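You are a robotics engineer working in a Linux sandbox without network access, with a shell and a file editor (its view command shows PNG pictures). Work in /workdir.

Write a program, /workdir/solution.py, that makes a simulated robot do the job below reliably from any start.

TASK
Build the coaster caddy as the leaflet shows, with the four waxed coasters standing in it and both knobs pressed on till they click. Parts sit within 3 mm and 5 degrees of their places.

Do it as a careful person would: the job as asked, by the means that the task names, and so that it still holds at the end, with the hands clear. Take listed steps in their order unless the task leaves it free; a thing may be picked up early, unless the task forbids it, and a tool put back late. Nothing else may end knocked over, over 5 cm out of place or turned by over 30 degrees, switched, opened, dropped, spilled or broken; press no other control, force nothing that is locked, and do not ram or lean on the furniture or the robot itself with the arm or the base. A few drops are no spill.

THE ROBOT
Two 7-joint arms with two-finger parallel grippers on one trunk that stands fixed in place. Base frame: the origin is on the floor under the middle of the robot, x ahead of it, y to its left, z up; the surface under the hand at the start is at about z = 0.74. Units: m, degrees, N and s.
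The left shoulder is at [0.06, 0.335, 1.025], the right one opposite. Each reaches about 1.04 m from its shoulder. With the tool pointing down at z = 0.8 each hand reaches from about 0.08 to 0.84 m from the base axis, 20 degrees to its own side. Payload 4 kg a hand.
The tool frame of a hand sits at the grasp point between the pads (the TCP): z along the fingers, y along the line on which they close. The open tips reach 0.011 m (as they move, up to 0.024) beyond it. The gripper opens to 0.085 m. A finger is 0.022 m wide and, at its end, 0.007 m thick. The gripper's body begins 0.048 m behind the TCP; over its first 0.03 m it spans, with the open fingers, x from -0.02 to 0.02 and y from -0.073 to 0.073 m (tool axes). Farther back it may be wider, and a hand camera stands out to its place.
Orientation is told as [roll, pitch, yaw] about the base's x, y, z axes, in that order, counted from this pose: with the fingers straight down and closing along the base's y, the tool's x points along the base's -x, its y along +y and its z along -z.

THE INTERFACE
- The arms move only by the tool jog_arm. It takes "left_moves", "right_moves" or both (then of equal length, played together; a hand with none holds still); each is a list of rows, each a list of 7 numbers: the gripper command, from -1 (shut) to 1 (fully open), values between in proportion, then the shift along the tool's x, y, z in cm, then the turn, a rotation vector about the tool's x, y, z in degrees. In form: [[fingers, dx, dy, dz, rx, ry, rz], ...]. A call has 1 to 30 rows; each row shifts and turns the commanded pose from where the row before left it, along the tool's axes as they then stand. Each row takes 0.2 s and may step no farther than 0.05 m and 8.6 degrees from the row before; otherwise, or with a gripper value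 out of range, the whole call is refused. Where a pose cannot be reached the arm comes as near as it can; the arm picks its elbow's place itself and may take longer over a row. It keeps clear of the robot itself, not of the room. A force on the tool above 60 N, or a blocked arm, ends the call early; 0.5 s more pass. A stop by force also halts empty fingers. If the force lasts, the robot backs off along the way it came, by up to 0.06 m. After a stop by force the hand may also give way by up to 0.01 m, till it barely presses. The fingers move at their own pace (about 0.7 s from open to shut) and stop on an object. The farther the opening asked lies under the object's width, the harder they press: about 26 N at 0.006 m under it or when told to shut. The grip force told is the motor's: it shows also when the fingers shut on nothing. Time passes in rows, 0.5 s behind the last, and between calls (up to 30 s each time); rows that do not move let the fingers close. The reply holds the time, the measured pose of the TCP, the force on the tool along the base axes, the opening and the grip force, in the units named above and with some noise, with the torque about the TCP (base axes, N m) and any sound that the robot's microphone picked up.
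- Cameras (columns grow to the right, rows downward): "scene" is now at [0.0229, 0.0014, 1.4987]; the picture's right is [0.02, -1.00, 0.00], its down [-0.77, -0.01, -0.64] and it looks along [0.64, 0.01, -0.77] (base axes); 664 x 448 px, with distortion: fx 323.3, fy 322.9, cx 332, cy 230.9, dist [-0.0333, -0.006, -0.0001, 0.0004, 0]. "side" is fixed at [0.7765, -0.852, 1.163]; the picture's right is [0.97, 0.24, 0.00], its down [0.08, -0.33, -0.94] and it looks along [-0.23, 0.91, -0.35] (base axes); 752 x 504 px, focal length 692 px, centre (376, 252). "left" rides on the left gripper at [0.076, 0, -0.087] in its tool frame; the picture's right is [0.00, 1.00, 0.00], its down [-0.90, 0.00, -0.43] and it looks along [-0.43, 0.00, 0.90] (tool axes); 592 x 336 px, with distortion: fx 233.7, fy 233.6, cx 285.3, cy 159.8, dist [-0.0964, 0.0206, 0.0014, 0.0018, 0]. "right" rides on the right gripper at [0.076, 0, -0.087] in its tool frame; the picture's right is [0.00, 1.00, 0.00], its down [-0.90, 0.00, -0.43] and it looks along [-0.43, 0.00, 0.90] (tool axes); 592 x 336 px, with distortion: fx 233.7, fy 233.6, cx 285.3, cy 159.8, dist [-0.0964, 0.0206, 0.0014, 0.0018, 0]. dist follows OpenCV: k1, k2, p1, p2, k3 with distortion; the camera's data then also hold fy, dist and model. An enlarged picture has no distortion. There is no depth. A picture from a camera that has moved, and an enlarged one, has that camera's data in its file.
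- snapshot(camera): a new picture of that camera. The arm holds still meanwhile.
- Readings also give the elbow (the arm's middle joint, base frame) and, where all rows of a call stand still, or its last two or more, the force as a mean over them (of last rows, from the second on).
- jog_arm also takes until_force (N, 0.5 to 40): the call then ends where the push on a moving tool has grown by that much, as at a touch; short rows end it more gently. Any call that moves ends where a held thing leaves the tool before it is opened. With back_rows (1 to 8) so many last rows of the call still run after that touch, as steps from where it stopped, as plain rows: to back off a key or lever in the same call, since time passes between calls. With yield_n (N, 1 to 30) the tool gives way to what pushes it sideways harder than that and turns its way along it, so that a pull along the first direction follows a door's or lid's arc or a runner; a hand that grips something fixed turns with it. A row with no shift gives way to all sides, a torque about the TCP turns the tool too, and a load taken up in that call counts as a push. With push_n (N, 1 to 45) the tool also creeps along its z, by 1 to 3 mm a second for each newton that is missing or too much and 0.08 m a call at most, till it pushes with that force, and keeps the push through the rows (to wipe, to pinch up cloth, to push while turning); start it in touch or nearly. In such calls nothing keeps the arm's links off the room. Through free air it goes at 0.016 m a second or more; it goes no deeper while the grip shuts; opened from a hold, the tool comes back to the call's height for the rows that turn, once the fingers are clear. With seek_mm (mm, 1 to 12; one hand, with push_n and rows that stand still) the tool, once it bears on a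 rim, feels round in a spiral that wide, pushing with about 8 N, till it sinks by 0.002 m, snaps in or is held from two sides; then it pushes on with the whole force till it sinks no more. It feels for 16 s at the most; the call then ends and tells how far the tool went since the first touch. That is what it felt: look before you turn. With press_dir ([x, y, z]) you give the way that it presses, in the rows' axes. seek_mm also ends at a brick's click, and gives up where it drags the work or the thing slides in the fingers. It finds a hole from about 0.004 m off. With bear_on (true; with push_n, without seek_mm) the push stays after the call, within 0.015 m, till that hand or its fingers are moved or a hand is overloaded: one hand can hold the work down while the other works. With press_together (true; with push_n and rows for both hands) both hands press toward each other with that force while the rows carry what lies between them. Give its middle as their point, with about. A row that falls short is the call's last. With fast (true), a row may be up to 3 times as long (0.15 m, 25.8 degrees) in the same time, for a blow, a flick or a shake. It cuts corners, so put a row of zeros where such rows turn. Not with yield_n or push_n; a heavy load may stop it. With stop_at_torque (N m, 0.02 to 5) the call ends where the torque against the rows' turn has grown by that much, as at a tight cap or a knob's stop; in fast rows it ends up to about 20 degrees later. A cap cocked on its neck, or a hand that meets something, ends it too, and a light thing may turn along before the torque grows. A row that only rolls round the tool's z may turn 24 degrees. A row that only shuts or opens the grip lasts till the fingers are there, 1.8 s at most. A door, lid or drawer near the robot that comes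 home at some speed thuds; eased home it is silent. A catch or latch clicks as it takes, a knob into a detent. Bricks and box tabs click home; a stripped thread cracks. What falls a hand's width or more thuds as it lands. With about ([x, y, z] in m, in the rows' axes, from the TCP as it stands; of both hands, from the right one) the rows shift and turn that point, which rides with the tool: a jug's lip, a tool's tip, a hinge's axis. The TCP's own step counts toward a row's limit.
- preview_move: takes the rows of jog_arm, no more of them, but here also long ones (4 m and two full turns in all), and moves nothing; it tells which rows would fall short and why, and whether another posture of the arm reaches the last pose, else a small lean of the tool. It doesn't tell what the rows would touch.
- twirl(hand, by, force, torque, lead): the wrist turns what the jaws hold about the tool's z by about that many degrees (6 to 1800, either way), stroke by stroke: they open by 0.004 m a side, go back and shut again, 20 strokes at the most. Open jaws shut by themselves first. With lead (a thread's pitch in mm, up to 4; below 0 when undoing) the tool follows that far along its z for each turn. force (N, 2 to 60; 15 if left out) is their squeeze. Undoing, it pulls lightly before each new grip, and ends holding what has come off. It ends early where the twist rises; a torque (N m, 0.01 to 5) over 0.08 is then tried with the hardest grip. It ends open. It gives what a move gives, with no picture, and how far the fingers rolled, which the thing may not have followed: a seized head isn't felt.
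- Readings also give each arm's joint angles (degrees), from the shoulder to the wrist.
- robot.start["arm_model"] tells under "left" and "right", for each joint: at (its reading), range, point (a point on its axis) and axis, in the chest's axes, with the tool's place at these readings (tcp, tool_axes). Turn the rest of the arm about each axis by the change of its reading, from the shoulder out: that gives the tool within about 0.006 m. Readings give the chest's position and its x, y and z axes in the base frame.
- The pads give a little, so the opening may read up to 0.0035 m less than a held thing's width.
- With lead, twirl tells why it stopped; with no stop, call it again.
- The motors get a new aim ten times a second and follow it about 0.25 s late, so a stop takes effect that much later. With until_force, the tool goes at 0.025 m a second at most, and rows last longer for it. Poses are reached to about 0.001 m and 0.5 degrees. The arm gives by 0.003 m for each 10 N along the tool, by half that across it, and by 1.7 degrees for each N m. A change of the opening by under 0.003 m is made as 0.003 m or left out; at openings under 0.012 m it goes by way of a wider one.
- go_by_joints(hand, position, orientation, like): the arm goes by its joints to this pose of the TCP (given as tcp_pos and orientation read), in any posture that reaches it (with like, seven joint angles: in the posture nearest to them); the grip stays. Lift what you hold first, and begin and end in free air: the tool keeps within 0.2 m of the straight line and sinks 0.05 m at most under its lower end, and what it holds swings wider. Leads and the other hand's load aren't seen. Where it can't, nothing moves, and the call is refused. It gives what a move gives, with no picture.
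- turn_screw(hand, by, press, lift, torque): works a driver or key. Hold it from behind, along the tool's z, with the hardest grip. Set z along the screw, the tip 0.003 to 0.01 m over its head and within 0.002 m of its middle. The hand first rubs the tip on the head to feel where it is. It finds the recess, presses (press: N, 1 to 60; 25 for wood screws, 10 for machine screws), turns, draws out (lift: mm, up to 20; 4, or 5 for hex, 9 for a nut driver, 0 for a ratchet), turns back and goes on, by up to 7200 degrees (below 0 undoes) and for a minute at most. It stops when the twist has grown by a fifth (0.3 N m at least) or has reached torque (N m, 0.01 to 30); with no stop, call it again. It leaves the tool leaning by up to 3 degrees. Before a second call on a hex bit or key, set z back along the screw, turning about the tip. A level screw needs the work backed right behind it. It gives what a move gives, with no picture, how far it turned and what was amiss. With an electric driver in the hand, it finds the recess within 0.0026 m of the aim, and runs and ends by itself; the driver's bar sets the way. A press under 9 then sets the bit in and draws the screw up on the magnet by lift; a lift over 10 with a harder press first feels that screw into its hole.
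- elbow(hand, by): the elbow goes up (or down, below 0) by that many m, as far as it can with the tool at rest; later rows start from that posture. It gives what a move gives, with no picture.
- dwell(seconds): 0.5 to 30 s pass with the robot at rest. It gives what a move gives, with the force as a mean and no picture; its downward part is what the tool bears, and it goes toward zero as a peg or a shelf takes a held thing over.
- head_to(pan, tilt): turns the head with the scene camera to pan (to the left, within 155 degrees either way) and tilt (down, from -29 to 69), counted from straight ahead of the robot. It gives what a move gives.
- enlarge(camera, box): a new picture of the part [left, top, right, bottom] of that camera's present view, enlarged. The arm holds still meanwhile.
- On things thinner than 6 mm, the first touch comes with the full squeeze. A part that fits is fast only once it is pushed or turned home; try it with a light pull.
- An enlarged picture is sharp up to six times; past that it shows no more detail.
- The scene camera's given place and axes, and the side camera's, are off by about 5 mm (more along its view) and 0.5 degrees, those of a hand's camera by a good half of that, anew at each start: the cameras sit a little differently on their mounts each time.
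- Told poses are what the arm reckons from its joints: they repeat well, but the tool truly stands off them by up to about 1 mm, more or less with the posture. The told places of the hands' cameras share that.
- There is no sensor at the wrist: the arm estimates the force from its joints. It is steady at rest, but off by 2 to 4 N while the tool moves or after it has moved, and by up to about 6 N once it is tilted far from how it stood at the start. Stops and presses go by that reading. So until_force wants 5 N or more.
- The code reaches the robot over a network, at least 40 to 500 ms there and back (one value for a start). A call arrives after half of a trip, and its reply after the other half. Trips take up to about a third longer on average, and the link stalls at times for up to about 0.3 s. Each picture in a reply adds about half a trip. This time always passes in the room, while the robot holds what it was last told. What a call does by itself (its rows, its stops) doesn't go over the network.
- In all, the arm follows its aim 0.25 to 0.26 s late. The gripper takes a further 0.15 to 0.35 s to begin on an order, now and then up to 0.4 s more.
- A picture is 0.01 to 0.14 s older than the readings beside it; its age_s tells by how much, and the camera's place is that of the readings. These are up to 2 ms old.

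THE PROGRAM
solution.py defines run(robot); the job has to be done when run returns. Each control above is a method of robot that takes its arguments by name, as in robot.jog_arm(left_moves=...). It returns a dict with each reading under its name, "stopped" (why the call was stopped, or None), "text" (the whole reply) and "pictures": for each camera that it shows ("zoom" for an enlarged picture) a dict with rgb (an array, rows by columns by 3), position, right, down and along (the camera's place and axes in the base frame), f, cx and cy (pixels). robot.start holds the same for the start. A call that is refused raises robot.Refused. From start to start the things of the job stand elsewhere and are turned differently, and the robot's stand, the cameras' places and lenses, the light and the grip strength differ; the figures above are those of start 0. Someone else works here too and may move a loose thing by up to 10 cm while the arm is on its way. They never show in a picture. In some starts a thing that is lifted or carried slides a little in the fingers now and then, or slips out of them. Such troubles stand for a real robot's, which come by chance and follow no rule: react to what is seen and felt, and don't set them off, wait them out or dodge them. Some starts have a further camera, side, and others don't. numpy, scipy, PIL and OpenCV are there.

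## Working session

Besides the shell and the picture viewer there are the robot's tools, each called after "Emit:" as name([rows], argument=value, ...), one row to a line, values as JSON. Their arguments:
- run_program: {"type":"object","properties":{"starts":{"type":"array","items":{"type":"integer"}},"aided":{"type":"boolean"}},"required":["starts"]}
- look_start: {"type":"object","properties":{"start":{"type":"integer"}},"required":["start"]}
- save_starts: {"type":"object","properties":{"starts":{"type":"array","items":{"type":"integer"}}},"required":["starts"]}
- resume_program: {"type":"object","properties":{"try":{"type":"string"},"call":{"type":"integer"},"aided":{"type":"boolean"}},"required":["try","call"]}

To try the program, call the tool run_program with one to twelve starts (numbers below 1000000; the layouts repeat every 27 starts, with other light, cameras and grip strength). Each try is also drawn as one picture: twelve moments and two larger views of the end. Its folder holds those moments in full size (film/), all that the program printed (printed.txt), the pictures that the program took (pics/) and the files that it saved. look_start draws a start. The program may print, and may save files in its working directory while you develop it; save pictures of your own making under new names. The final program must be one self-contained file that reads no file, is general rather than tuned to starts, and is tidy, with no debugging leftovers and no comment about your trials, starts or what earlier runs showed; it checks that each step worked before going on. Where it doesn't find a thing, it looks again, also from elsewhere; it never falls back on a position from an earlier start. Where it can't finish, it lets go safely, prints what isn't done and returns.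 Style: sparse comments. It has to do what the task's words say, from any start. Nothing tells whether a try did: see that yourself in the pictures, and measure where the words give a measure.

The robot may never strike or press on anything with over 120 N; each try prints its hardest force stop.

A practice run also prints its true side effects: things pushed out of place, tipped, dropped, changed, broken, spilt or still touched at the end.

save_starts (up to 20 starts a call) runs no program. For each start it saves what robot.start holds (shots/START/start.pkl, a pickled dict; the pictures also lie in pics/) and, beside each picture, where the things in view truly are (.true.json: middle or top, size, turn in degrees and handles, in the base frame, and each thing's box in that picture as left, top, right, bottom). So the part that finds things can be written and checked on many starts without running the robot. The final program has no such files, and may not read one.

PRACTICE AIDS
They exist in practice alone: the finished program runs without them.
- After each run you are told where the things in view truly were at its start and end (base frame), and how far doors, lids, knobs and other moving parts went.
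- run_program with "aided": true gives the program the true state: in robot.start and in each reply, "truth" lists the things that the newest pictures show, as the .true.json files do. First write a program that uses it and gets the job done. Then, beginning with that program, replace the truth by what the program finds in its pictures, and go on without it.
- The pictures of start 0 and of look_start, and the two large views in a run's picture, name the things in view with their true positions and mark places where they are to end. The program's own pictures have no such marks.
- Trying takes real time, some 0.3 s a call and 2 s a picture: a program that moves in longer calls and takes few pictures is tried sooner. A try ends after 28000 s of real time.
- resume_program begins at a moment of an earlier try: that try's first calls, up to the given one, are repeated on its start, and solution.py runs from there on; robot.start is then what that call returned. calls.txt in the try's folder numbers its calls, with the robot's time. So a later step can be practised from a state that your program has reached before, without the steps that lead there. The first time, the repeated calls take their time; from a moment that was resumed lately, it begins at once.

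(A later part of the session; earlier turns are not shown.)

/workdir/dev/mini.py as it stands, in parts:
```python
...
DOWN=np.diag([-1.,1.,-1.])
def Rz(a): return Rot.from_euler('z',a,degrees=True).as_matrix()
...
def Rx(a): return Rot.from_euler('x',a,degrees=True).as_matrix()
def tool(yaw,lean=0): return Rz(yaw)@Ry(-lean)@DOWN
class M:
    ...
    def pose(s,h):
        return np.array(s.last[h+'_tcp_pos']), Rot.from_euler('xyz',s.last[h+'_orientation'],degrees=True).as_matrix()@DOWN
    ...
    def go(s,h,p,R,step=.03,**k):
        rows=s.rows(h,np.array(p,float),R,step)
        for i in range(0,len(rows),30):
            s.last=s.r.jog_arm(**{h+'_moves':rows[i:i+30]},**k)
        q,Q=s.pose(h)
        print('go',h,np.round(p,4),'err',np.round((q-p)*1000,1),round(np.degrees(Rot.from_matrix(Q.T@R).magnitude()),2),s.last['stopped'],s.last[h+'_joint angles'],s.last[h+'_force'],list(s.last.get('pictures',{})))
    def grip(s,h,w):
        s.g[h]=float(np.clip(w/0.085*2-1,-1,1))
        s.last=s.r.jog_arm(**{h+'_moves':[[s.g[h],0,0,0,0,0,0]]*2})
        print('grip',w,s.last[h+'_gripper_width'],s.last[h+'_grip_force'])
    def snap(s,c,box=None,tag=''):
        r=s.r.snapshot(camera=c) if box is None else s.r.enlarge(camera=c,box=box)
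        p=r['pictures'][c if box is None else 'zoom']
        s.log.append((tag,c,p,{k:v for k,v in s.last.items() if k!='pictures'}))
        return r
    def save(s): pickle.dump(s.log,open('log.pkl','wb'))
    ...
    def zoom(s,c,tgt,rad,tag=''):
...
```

View /workdir/tmp/a.png

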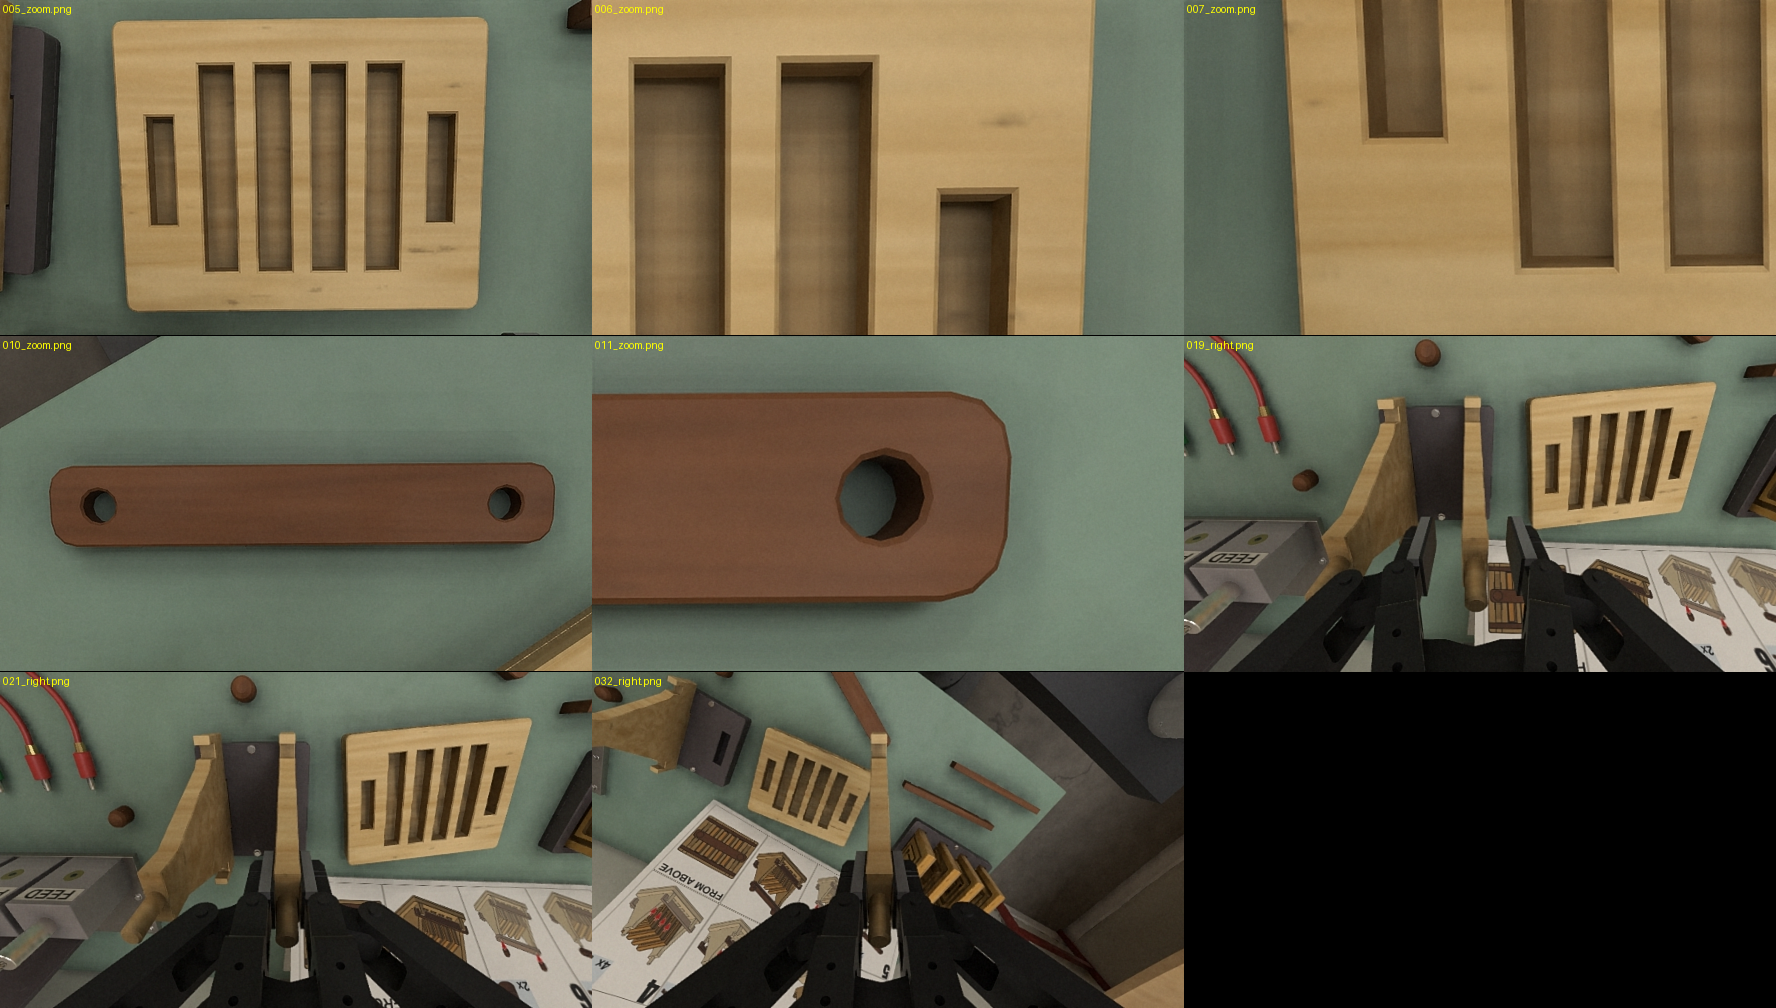

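View /workdir/tmp/b.png

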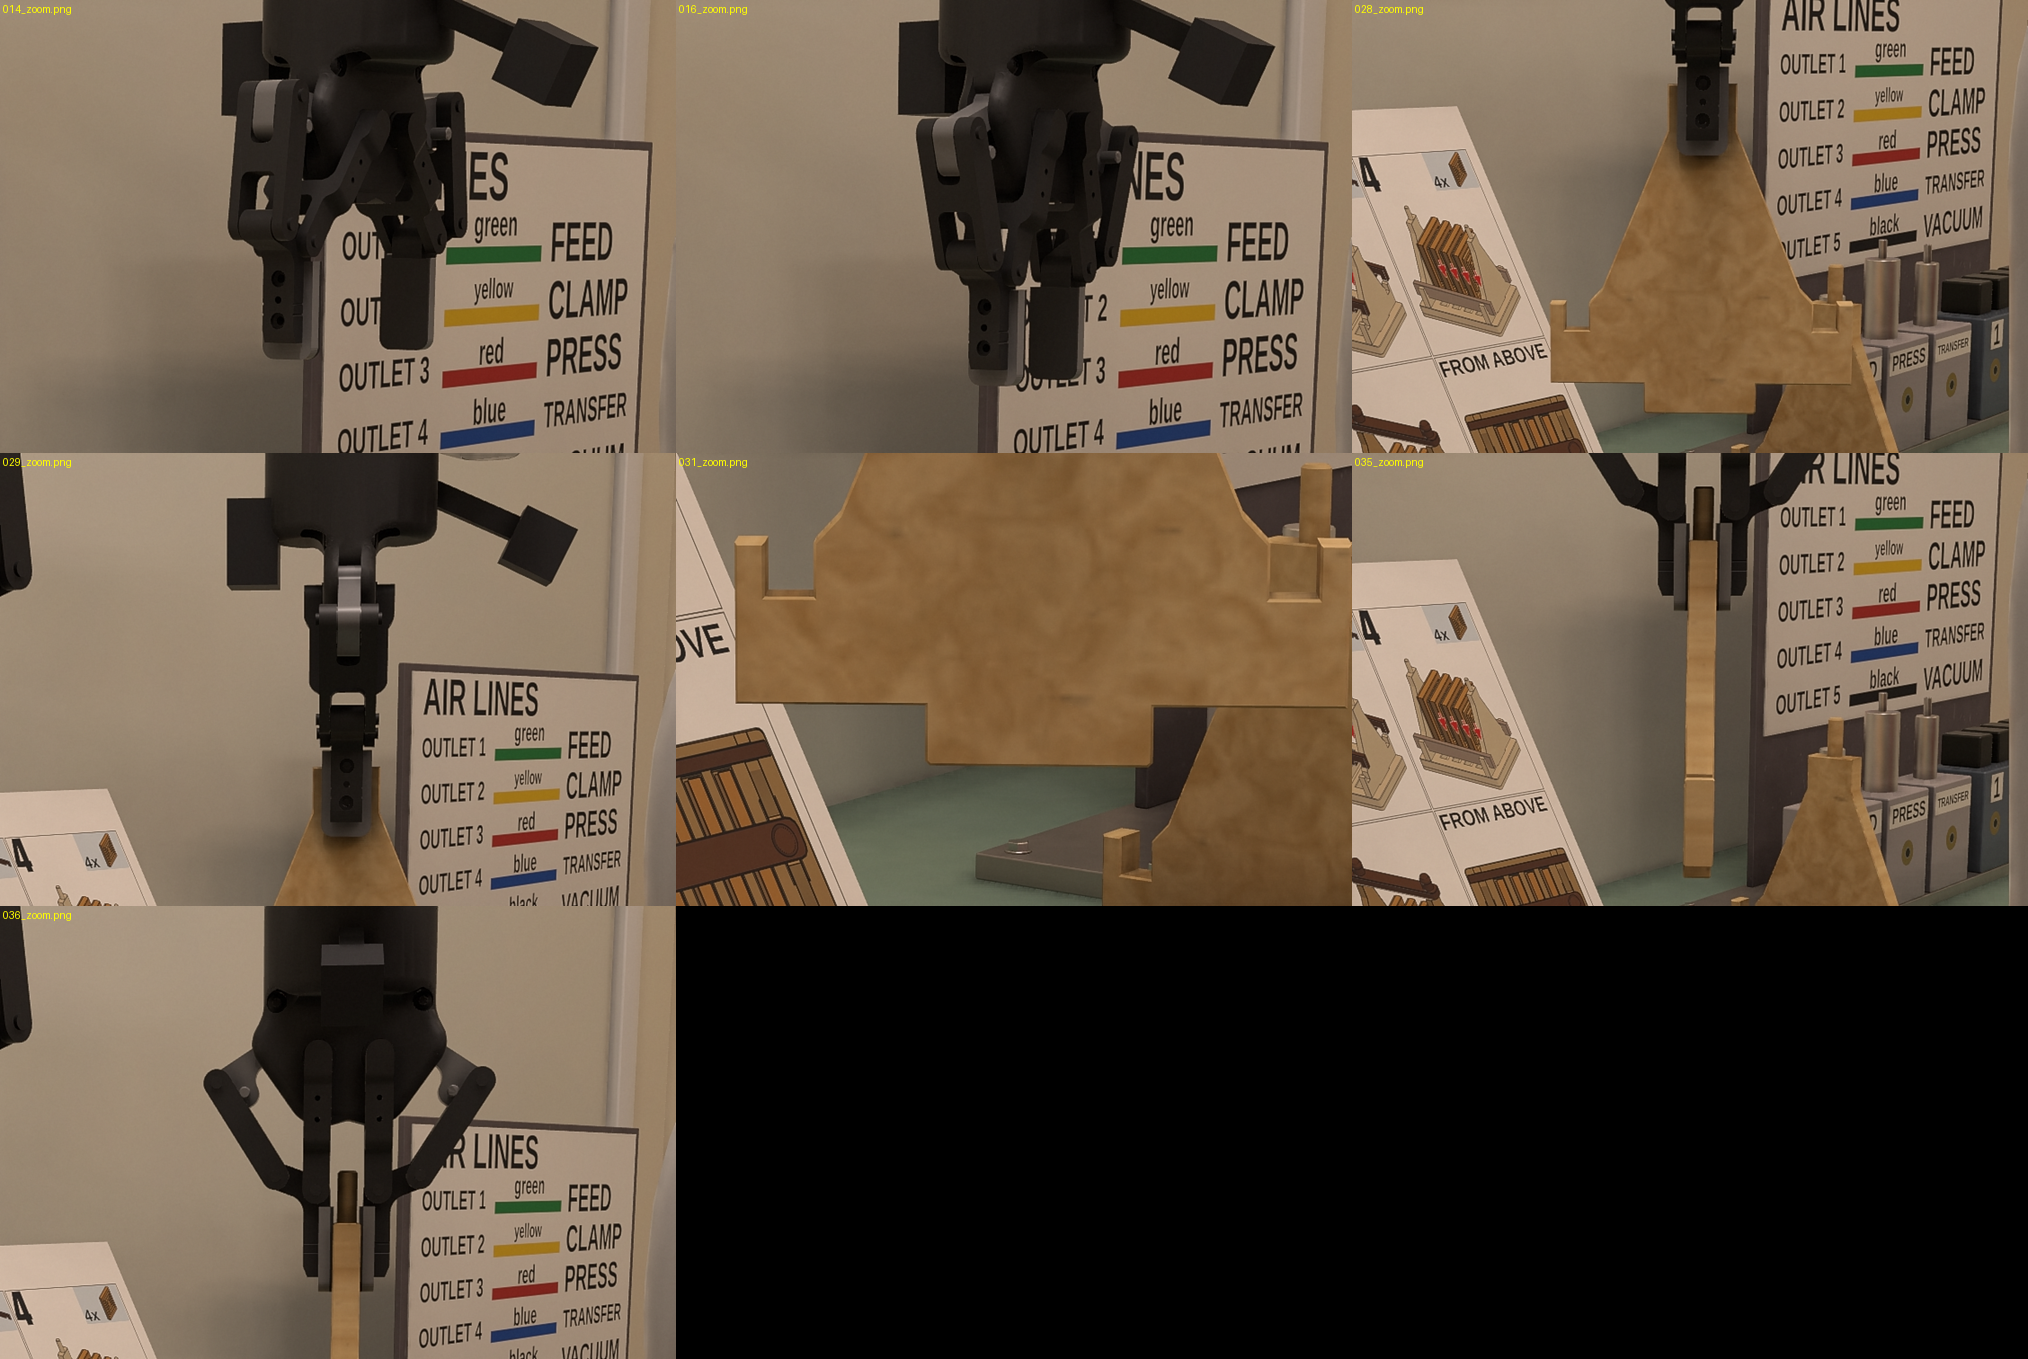

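```bash
cd /workdir; cat > dev/rect.py <<'E'
import numpy as np, cv2, pickle
def project(P,X):
    v=(np.asarray(X,float)-P['position'])@np.array([P['right'],P['down'],P['along']]).T
    x,y=v[...,0]/v[...,2],v[...,1]/v[...,2]
    if P.get('dist') is not None:
        k1,k2,p1,p2,k3=P['dist']; r=x*x+y*y; g=1+r*(k1+r*(k2+r*k3))
        x,y=x*g+2*p1*x*y+p2*(r+2*x*x),y*g+p1*(r+2*y*y)+2*p2*x*y
    return np.stack([P['cx']+P['f']*x,P['cy']+P.get('fy',P['f'])*y],-1)
def rect(P,o,ex,ey,xr,yr,res,grid=10):
    xs=np.arange(xr[0],xr[1],res); ys=np.arange(yr[1],yr[0],-res)
    X=np.array(o)+xs[None,:,None]*1e-3*np.array(ex)+ys[:,None,None]*1e-3*np.array(ey)
    u=project(P,X).astype(np.float32)-.5
    im=cv2.remap(np.ascontiguousarray(P['rgb']),u[...,0],u[...,1],cv2.INTER_CUBIC)
    raw=im.copy()
    if grid:
        ov=im.copy()
        for g in range(int(np.ceil(xr[0]/grid))*grid,int(xr[1]),grid):
            c=int(round((g-xr[0])/res)); cv2.line(ov,(c,0),(c,len(ys)),(0,255,255),1); cv2.putText(im,str(g),(c+2,12),0,.4,(255,255,0),1)
        for g in range(int(np.ceil(yr[0]/grid))*grid,int(yr[1]),grid):
            c=int(round((yr[1]-g)/res)); cv2.line(ov,(0,c),(len(xs),c),(0,255,255),1); cv2.putText(im,str(g),(2,c-2),0,.4,(255,255,0),1)
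        im=cv2.addWeighted(im,.7,ov,.3,0)
    return im,raw,xs,ys
def edges(prof,xs,th=1.0):
    from scipy.ndimage import gaussian_filter1d as gf
    g=gf(prof.astype(float),1.5,order=1,axis=0); m=np.linalg.norm(g,axis=1)
    return [(round(float(xs[i]+(xs[1]-xs[0])*.5*(m[i-1]-m[i+1])/(m[i-1]-2*m[i]+m[i+1])),2),int(np.sign(g[i].sum())*m[i])) for i in range(1,len(m)-1) if m[i]>th and m[i]>=m[i-1] and m[i]>m[i+1]]
E
cat > tmp/m.py <<'E'
import sys; sys.path.insert(0,'dev')
from rect import *; from mini import *
L=pickle.load(open('runs/006_start1/log.pkl','rb'))
for i,l in enumerate(L): print(i,l[0],l[1])
ax=Rz(97)@[1,0,0]; ay=Rz(97)@[0,1,0]
for k,(yy,xx) in {0:(10,-13),1:(10,39),2:(-10,-39)}.items():
    im,raw,xs,ys=rect(L[k][2],[.477,-.079,.76],ax,ay,(-95,95),(-75,75),.1)
    j=np.argmin(abs(ys-yy)); print(k,'x',edges(raw[j-20:j+20].mean(0),xs,1.5))
    for x_ in (xx,66,-66):
        j=np.argmin(abs(xs-x_)); print(k,'y',x_,edges(raw[:,j-20:j+20].mean(1),ys,1.5))
ax=Rz(62)@[1,0,0]; ay=Rz(62)@[0,1,0]
for k in (3,4):
    im,raw,xs,ys=rect(L[k][2],[.321,-.085,.752],ax,ay,(-90,90),(-25,25),.1)
    cv2.imwrite(f'tmp/bar{k}.png',im[...,::-1])
    j=np.argmin(abs(ys-0)); print(k,'x',edges(raw[j-5:j+5].mean(0),xs,1.0))
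    j=np.argmin(abs(xs-66)); print(k,'y',edges(raw[:,j-5:j+5].mean(1),ys,1.0))
# end piece
l=L[9]; p=np.array(l[3]['right_tcp_pos']); R=Rot.from_euler('xyz',l[3]['right_orientation'],degrees=True).as_matrix()@DOWN
ims=[]
for k in (9,10):
    im,raw,xs,ys=rect(L[k][2],p+R[:,1]*.006,R[:,0],-R[:,2],(-80,100),(-150,130),.25); ims.append(im)
a=np.where(ims[0].sum(2,keepdims=True)>100,ims[0],ims[1])
l=L[13]; p=np.array(l[3]['right_tcp_pos']); R=Rot.from_euler('xyz',l[3]['right_orientation'],degrees=True).as_matrix()@DOWN
b,raw,xs,ys=rect(L[14][2],p,R[:,1],-R[:,2],(-80,80),(-150,130),.25)
cv2.imwrite('tmp/a.png',np.hstack([a,b])[...,::-1])
l=L[9]; p=np.array(l[3]['right_tcp_pos']); R=Rot.from_euler('xyz',l[3]['right_orientation'],degrees=True).as_matrix()@DOWN
im,raw,xs,ys=rect(L[11][2],p+R[:,1]*.006,R[:,0],-R[:,2],(-80,80),(-150,-60),.1,5); cv2.imwrite('tmp/b.png',im[...,::-1])
E
python3 tmp/m.py
```

```text
0 base right
1 base right
2 base right
3 bar right
4 bar right
5 gripper side
6 gripper side
7 pre right
8 held right
9 end side
10 end side
11 end side
12 held right
13 end side
14 end side
0 x [(-84.16, -3), (-83.48, 10), (-82.74, 13), (-82.07, -3), (-71.09, -9), (-70.56, 7), (-69.92, -22), (-69.03, 3), (-67.4, -2), (-66.69, 7), (-59.92, -2), (-58.02, -4), (-57.29, 12), (-56.64, 11), (-45.95, -5), (-45.39, 7), (-44.8, -28), (-43.96, 2), (-42.71, 6), (-40.45, 2), (-32.37, -1), (-29.59, -1), (-28.92, 8), (-27.97, 14), (-27.02, -2), (-20.12, -7), (-19.66, 2), (-18.93, -21), (-18.14, 13), (-17.26, -1), (-16.18, 1), (-6.91, -1), (-6.14, -1), (-4.86, -1), (-3.83, -5), (-3.11, 12), (-1.91, 16), (-1.29, -5), (5.01, 2), (5.69, -9), (6.86, -8), (7.61, 2), (17.98, -1), (19.76, -3), (21.83, -6), (22.79, 22), (23.37, -4), (23.86, 14), (24.79, -1), (30.73, 1), (31.73, -9), (32.59, -7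), (33.21, 4), (33.87, -2), (34.66, 1), (42.14, -3), (43.62, -2), (46.41, -5), (47.16, 1), (47.6, -2), (48.49, 19), (49.09, -3), (49.85, 13), (50.52, -4), (60.23, -6), (61.08, -12), (61.73, 4), (66.24, -1), (67.35, -1), (70.16, -6), (72.2, 1), (72.74, -4), (73.57, 18), (74.26, -5), (74.98, 12), (75.7, -4), (87.06, -9), (87.78, 2)]
0 y -13 [(68.92, -6), (68.31, 18), (66.4, 2), (65.08, -4), (64.11, 3), (59.57, -1), (50.7, 1), (49.81, -16), (49.31, 8), (48.72, -24), (47.9, 3), (47.43, -2), (46.28, 2), (44.36, 3), (42.0, 1), (-45.1, -5), (-46.04, 1), (-46.45, -2), (-47.09, 23), (-48.03, -2), (-48.55, 3), (-49.12, -1), (-58.66, -1), (-65.23, 3), (-65.92, -12), (-66.77, -13), (-67.45, 4)]
0 y 66 [(69.62, -2), (68.92, 12), (68.13, -2), (65.76, 2), (33.94, 1), (28.39, 4), (27.8, -16), (26.54, -16), (25.91, 3), (25.23, -2), (24.52, 2), (23.29, 2), (22.33, 1), (-22.95, -9), (-23.63, 27), (-24.54, -3), (-25.02, 2), (-37.18, -2), (-38.16, 2), (-64.45, 2), (-65.9, -14), (-67.01, 2)]
0 y -66 [(68.56, -3), (67.87, 11), (65.8, 1), (27.3, 5), (26.71, -17), (25.97, 1), (25.43, -27), (24.85, 6), (24.33, -3), (22.59, 6), (-23.86, -4), (-24.8, 19), (-25.69, -1), (-26.17, 4), (-42.49, -1), (-43.62, 2), (-65.65, 3), (-66.44, -13)]
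1 x [(-1.06, 67), (5.7, -9), (6.69, -20), (7.87, 1), (10.13, 2), (14.14, -2), (16.87, -1), (17.65, -1), (19.55, -2), (20.42, -2), (21.68, -5), (22.72, 25), (23.79, 17), (31.62, -11), (32.44, -11), (34.35, 2), (39.55, -2), (41.15, -1), (41.8, -2), (43.6, -1), (44.8, -2), (45.81, -2), (46.25, -3), (48.47, 29), (48.93, -3), (49.65, 16), (60.13, -9), (60.9, -17), (62.02, 2), (65.26, -1), (65.92, -2), (68.15, -1), (68.79, -1), (69.23, -1), (70.16, -4), (73.54, 30), (73.99, -2), (74.82, 15), (86.38, -5), (87.07, -15)]
1 y 39 [(59.62, 72), (50.38, -21), (49.15, -27), (48.44, -2), (46.86, -6), (45.67, 6), (44.78, 2), (37.01, 2), (2.1, -49)]
1 y 66 [(59.57, 69), (59.05, -1), (27.83, -21), (27.23, 1), (26.7, -23), (25.45, -12), (24.08, 5), (23.35, 2), (15.75, 1), (6.36, -1), (5.87, -1), (2.53, 2), (2.05, -38)]
1 y -66 []
2 x [(-83.26, 14), (-82.57, 19), (-71.0, -7), (-70.42, -2), (-69.72, -26), (-67.34, 1), (-66.49, 10), (-62.43, 1), (-60.72, -1), (-57.08, 17), (-56.29, 18), (-45.82, -6), (-44.62, -26), (-42.56, 8), (-38.56, 1), (-34.8, -1), (-29.51, -1), (-29.15, -1), (-28.6, 20), (-27.74, 16), (-19.92, -9), (-18.84, -28), (-17.94, 8), (-14.65, 2), (-9.66, -2), (-7.61, -1), (-5.59, -1), (-4.76, -2), (-3.66, -2), (-3.31, -1), (-2.81, 23), (-1.85, 16), (-0.29, -71)]
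2 y -39 [(-1.48, 44), (-1.99, -1), (-45.08, -9), (-46.4, 3), (-47.16, 29), (-47.67, -2), (-48.39, 4), (-59.01, -64)]
2 y 66 []
2 y -66 [(-1.42, 34), (-23.62, -3), (-24.66, 29), (-25.73, 4), (-43.3, 1), (-43.9, 1), (-58.97, -62)]
3 x [(-88.34, -1), (-85.0, -1), (-80.14, -1), (-79.63, 2), (-79.13, -17), (-78.53, 8), (-75.06, -1), (-70.0, 1), (-69.42, -7), (-68.84, 1), (-68.28, -10), (-66.19, -1), (-65.49, -1), (-64.97, 13), (-64.34, -1), (-57.84, 5), (-54.56, 1), (-36.68, 1), (-35.38, 1), (-34.79, -1), (-34.12, 1), (-30.31, 1), (-26.8, -1), (-24.85, -1), (-20.54, -1), (-13.91, -1), (-7.4, 1), (12.51, -1), (19.08, 1), (61.05, -1), (61.88, -10), (62.5, 7), (62.98, -2), (63.62, 1), (64.52, -1), (65.75, -1), (66.67, -1), (67.45, -1), (68.19, 1), (68.7, -11), (70.27, 1), (71.57, -1), (72.19, 14), (72.77, -2), (73.34, 4), (80.8, -1), (82.72, -11), (83.21, 24), (83.76, -2), (84.4, 1), (85.44, 1), (88.04, 1)]
3 y [(24.52, -2), (20.85, -1), (18.3, -1), (17.42, -1), (16.01, -1), (14.68, -11), (14.03, 5), (8.95, -1), (8.13, 1), (7.48, -9), (6.7, -16), (6.09, 7), (5.59, -1), (4.99, 2), (4.07, 1), (0.8, 1), (-2.31, 2), (-2.77, -9), (-3.19, 9), (-3.9, 4), (-9.77, 2), (-10.38, -11), (-11.11, 5), (-12.64, 1), (-13.19, 2), (-13.76, 2), (-14.36, 1), (-17.12, 1), (-22.53, 1)]
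4 x [(31.24, 36), (61.91, -9), (62.48, 8), (65.62, -1), (66.06, -1), (67.21, -1), (67.88, -1), (68.66, -11), (72.13, 17), (73.29, 5), (73.77, 1), (82.7, -9), (83.17, 23), (84.82, 1), (85.86, 1), (86.93, 1)]
4 y [(21.42, 53), (18.12, -1), (17.31, -1), (16.79, -1), (14.7, -16), (13.98, 6), (7.57, -12), (6.73, -15), (6.18, 2), (5.68, 3), (4.86, 3), (4.08, 1), (3.42, 1), (-2.8, -12), (-3.18, 16), (-3.94, 5), (-4.5, 1), (-7.7, -1), (-10.35, -14), (-11.11, -6), (-11.75, 2), (-12.18, 4), (-12.68, 3), (-13.12, 3), (-13.8, 2), (-14.33, 1), (-17.53, 1), (-18.36, 1), (-19.77, -48)]
```

View /workdir/tmp/a.png

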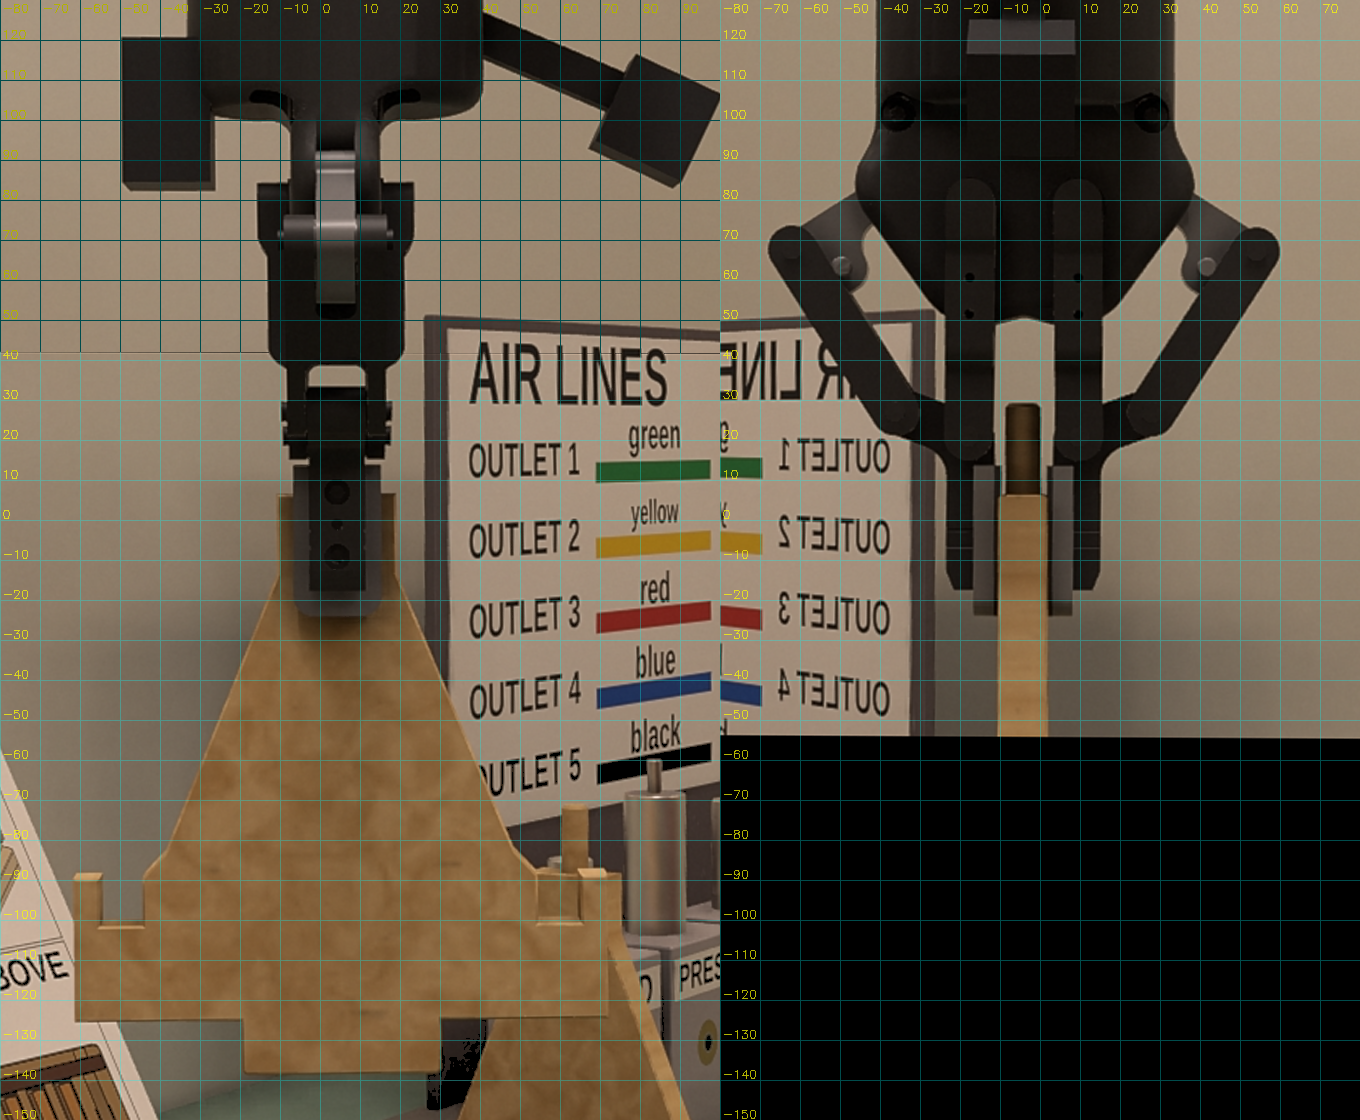

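View /workdir/tmp/b.png

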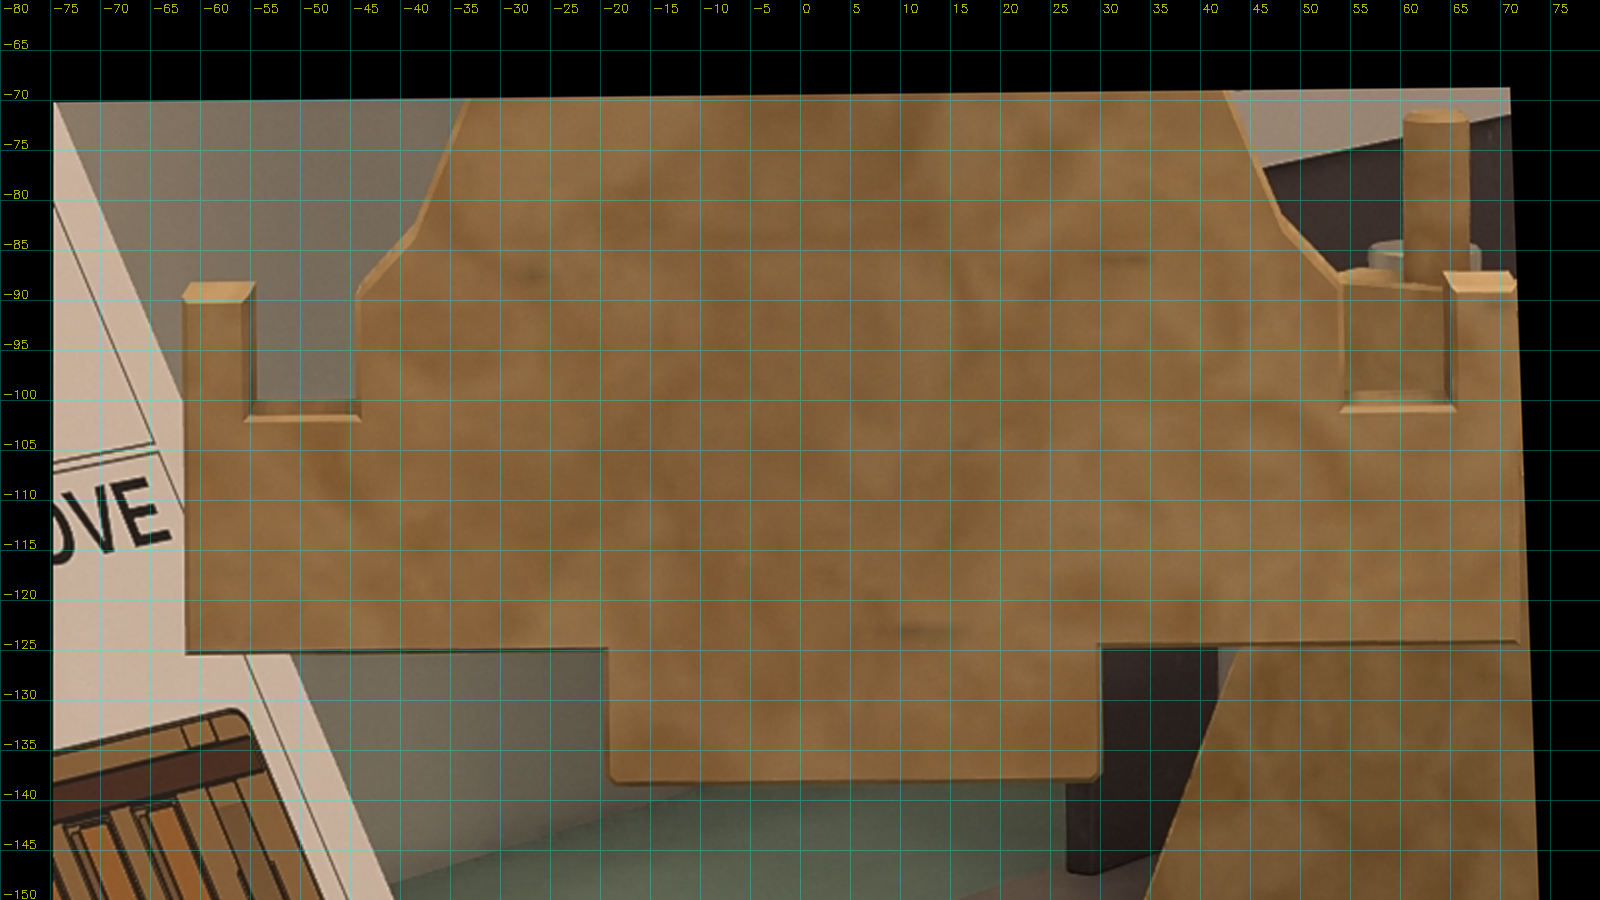

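```bash
cd /workdir; cat dev/mini.py > solution.py; cat >> solution.py <<'E'
def run(robot):
    m=M(robot)
    m.go('right',[.35,-.45,1.05],tool(0))
    r=robot.preview_move(left_moves=[[1,0,0,10,0,0,0],[1,0,0,0,0,0,-90],[1,-60,0,0,0,0,0]]); print(r)
    r=robot.preview_move(left_moves=[[1,0,0,10,0,0,0]]); print(r)
    m.grip('left',.035)
    c=np.array([.485,.111,.7925]); R=tool(0,30)
    tip=c+[-.034,0,.0475-.014]; p=tip-R[:,2]*.024
    m.go('left',p+[0,0,.1],R); m.go('left',p,R,step=.01)
    def st(t):
        q,Q=m.pose('left'); print(t,np.round((q-p)*1000,1),np.round(Rot.from_matrix(Q@R.T).as_rotvec(degrees=True),2),m.last['left_force'],m.last['clock'])
    for i in range(3):
        m.last=robot.jog_arm(left_moves=[[m.g['left'],0,0,0,0,0,0]]); st('zero')
    for i in range(5):
        m.last=robot.jog_arm(left_moves=[[m.g['left'],0,.02,0,0,0,0]]); st('+.2y')
    for i in range(5):
        m.last=robot.jog_arm(left_moves=[[m.g['left'],0,-.02,0,0,0,0]]); st('-.2y')
    for i in range(3):
        m.last=robot.jog_arm(left_moves=[[m.g['left'],0,0,0,.15,0,0]]); st('+.15rx')
    for i in range(3):
        m.last=robot.jog_arm(left_moves=[[m.g['left'],0,0,0,-.15,0,0]]); st('-.15rx')
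    m.snap('left',None,'pre'); m.grip('left',0); m.snap('left',None,'held')
    m.go('left',p+[0,0,.03],R,step=.005); m.snap('left',None,'held')
    m.go('left',p+[0,0,.12],R,step=.02)
    m.go('left',[.36,.1,.98],tool(20,30))
    m.zoom('side',[.40,.1,.93],.08,'coaster');  m.snap('left',None,'held')
    for i in range(3):
        m.last=robot.dwell(seconds=10); print([t for t in m.last['truth'] if 'waxed' in t['name']][-1],m.last['left_grip_force'],m.last['left_gripper_width'])
    m.zoom('side',[.40,.1,.93],.08,'coaster');  m.snap('left',None,'held')
    m.go('left',p+[0,0,.12],R); m.go('left',p+[0,0,.02],R,step=.01); m.go('left',p+[0,0,-.005],R,step=.003,until_force=6); print(m.last['text'])
    m.grip('left',.03); m.go('left',p+[0,0,.12],R)
    # rail
    c=np.array([.38,.125,.751]); R=tool(-83,0); m.go('left',c+[0,0,.2],R); m.go('left',c+[0,0,.02],R,step=.01); m.snap('left',None,'pre'); m.grip('left',0);  m.snap('left',None,'held')
    m.go('left',c+[0,0,.2],R,step=.02); m.go('left',[.36,.1,.98],tool(-150,0)); m.zoom('side',[.36,.1,.96],.065,'rail');m.snap('left',None,'held')
    m.go('left',c+[0,0,.2],R);m.go('left',c+[0,0,.021],R,step=.01);m.grip('left',.03);m.go('left',c+[0,0,.2],R); m.go('left',[.3,.45,1.05],tool(-20))
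    # knob
    c=np.array([.383,-.26,.751]); R=tool(0,0); m.grip('right',.04); m.go('right',c+[0,0,.25],R); m.go('right',c+[0,0,.02],R,step=.01); m.snap('right',None,'pre'); m.grip('right',0);  m.snap('right',None,'held'); m.zoom('right',c,.025,'knob')
    m.go('right',c+[0,0,.3],R,step=.02); m.go('right',[.3,0,1.1],tool(30,0)); m.zoom('side',[.3,0,1.08],.03,'knob')
    m.go('right',[.3,0,1.1],tool(30,-0)@Rx(-60)); m.zoom('side',[.3,0.01,1.09],.03,'knob')
    m.go('right',[.3,0,1.1],tool(30,-0));m.go('right',[.3,0,1.1],tool(30,-0)@Rx(60)); m.zoom('side',[.3,0.01,1.09],.03,'knob')
    m.save()
E
```

```text
(no output)
```

Emit:
run_program(starts=[1], aided=true)

```text
start 1: the program ran to its end; ended at 123 s after 73 calls; force stops 0; side effects: caddy knob1 is still touched; picture: runs/007_start1/film.png
truly, at the start (base frame, m): caddy base middle [0.477, -0.079, 0.75], turned 97.0 degrees; waxed coaster middle [0.485, 0.249, 0.792], turned 0.0 degrees; waxed coaster middle [0.485, 0.203, 0.792], turned 0.0 degrees; waxed coaster middle [0.485, 0.157, 0.792], turned 0.0 degrees; waxed coaster middle [0.485, 0.111, 0.792], turned 0.0 degrees; caddy end piece middle [0.485, -0.223, 0.83], turned -90.0 degrees; caddy rail middle [0.315, 0.171, 0.751], turned -84.0 degrees; caddy end piece middle [0.485, -0.287, 0.83], turned -90.0 degrees; caddy rail middle [0.38, 0.125, 0.751], turned 97.0 degrees; caddy handle bar middle [0.321, -0.085, 0.746], turned 62.0 degrees; caddy knob middle [0.499, -0.403, 0.751], turned 93.0 degrees; caddy knob middle [0.383, -0.26, 0.751], turned 174.0 degrees; red hose plug middle [0.445, -0.428, 0.747], turned -90.0 degrees; coaster caddy leaflet middle [0.687, -0.013, 0.873], turned -93.0 degrees; red hose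 plug middle [0.445, -0.482, 0.747], turned -90.0 degrees; red trainer hose middle [0.353, -0.493, 0.744]
truly, at the end (base frame, m): caddy base middle [0.477, -0.079, 0.75], turned 97.0 degrees; waxed coaster middle [0.485, 0.249, 0.792], turned 0.0 degrees; waxed coaster middle [0.485, 0.203, 0.792], turned 0.0 degrees; waxed coaster middle [0.485, 0.157, 0.792], turned 0.0 degrees; waxed coaster middle [0.485, 0.111, 0.792], turned 0.0 degrees; caddy end piece middle [0.485, -0.223, 0.83], turned -90.0 degrees; caddy rail middle [0.315, 0.171, 0.751], turned -84.0 degrees; caddy end piece middle [0.485, -0.287, 0.83], turned -90.0 degrees; caddy rail middle [0.38, 0.125, 0.751], turned 97.0 degrees; caddy handle bar middle [0.321, -0.085, 0.746], turned 62.0 degrees; caddy knob middle [0.499, -0.403, 0.751], turned 93.0 degrees; caddy knob middle [0.31, -0.015, 1.09], turned -153.0 degrees
]
right_elbow: [0.0458, -0.5209, 1.4]
left joints allow a turn about the tool's z of: [120.0, -220.0]
chest position: [-0.0, 0.0001, 1.0249]
chest axes: [[1.0, 0.0, 0.0], [0.0, 1.0, 0.0], [0.0, 0.0, 1.0]]
head pan, tilt: [-3.8, 58.5]
stopped in row 9 (left hand): the force on the tool changed by as much as was asked; the commanded pose now lies on the row's line, as far along as the tool got
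grip 0.03 0.03 0.1
go left [0.439  0.111  0.9668] err [-0.8  0.   0.5] 0.1 None [13.0, 13.3, -36.9, 119.3, 50.5, 39.7, 95.3] [-3.0, 0.2, -0.5] []
go left [0.38  0.125 0.951] err [ 0.  -0.1 -0.3] 0.24 None [-17.3, 52.5, -94.6, 105.2, 52.5, 84.1, 175.4] [-1.6, 0.1, 2.4] []
go left [0.38  0.125 0.771] err [ 0.2  0.2 -0.7] 0.51 None [-11.3, 69.6, -78.4, 117.8, 76.9, 70.8, 161.1] [-1.2, 2.6, 0.5] []
grip 0 0.01 22.2
go left [0.38  0.125 0.951] err [ 0.8 -0.4 -0.6] 0.49 None [-15.5, 57.7, -99.4, 104.6, 56.2, 90.2, 171.1] [-0.9, -1.0, -0.1] []
go left [0.36 0.1  0.98] err [ 13.4  16.9 -20.2] 45.5 None [-4.4, 77.6, -122.7, 104.5, 67.5, 117.4, 175.2] [-1.8, 0.1, 1.4] []
go left [0.38  0.125 0.951] err [ 0.  -0.6  0.6] 0.22 None [-11.9, 68.5, -111.0, 105.2, 63.2, 103.0, 162.8] [-2.3, -1.3, -0.9] []
go left [0.38  0.125 0.772] err [ 0.2 -0.2 -0.7] 0.3 None [-11.6, 85.4, -94.3, 117.4, 83.9, 91.7, 156.7] [-1.2, -0.8, 0.9] []
grip 0.03 0.03 0.0
go left [0.38  0.125 0.951] err [-0.2 -0.6  0.4] 0.41 None [-11.7, 68.5, -110.9, 105.1, 63.2, 103.2, 162.7] [0.6, -0.7, 0.3] []
go left [0.3  0.45 1.05] err [-0.4 -0.2 -0.8] 0.17 None [-79.2, 57.7, -128.5, 109.3, 44.3, 108.5, 150.3] [-0.9, -1.5, -0.1] []
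grip 0.04 0.0396 0.0
go right [ 0.383 -0.26   1.001] err [0.  0.  0.3] 0.22 None [-48.1, 25.9, -83.3, 107.1, 27.2, 71.9, 136.4] [-0.4, -1.4, 1.0] []
go right [ 0.383 -0.26   0.771] err [-0.7  0.7 -0.9] 0.1 None [-21.9, 44.8, -48.9, 127.0, 61.3, 37.2, 107.2] [-0.4, -0.5, 0.5] []
grip 0 0.02 22.0
go right [ 0.383 -0.26   1.051] err [-0.4  0.6 -0.1] 0.32 None [-52.3, 22.5, -86.9, 100.2, 22.6, 79.3, 141.3] [-0.9, -0.7, -2.8] []
go right [0.3 0.  1.1] err [ 0.3  0.5 -1.5] 0.14 None [8.7, 28.6, -74.9, 80.2, 27.7, 91.5, 129.1] [-0.9, -1.4, -1.4] []
go right [0.3 0.  1.1] err [0.1 0.1 0.6] 0.41 None [-32.9, 59.8, -100.7, 104.6, 8.7, 53.2, 151.3] [-0.1, -3.7, -4.3] []
go right [0.3 0.  1.1] err [ 0.2 -0.2  0.1] 0.17 None [8.3, 28.3, -75.0, 80.3, 27.3, 91.4, 129.4] [-1.2, -1.1, -1.0] []
go right [0.3 0.  1.1] err [ 0.2  0.3 -0.1] 0.64 None [81.7, 40.0, 4.3, 67.3, 39.0, 117.3, 137.2] [0.1, 1.2, 1.6] []
```

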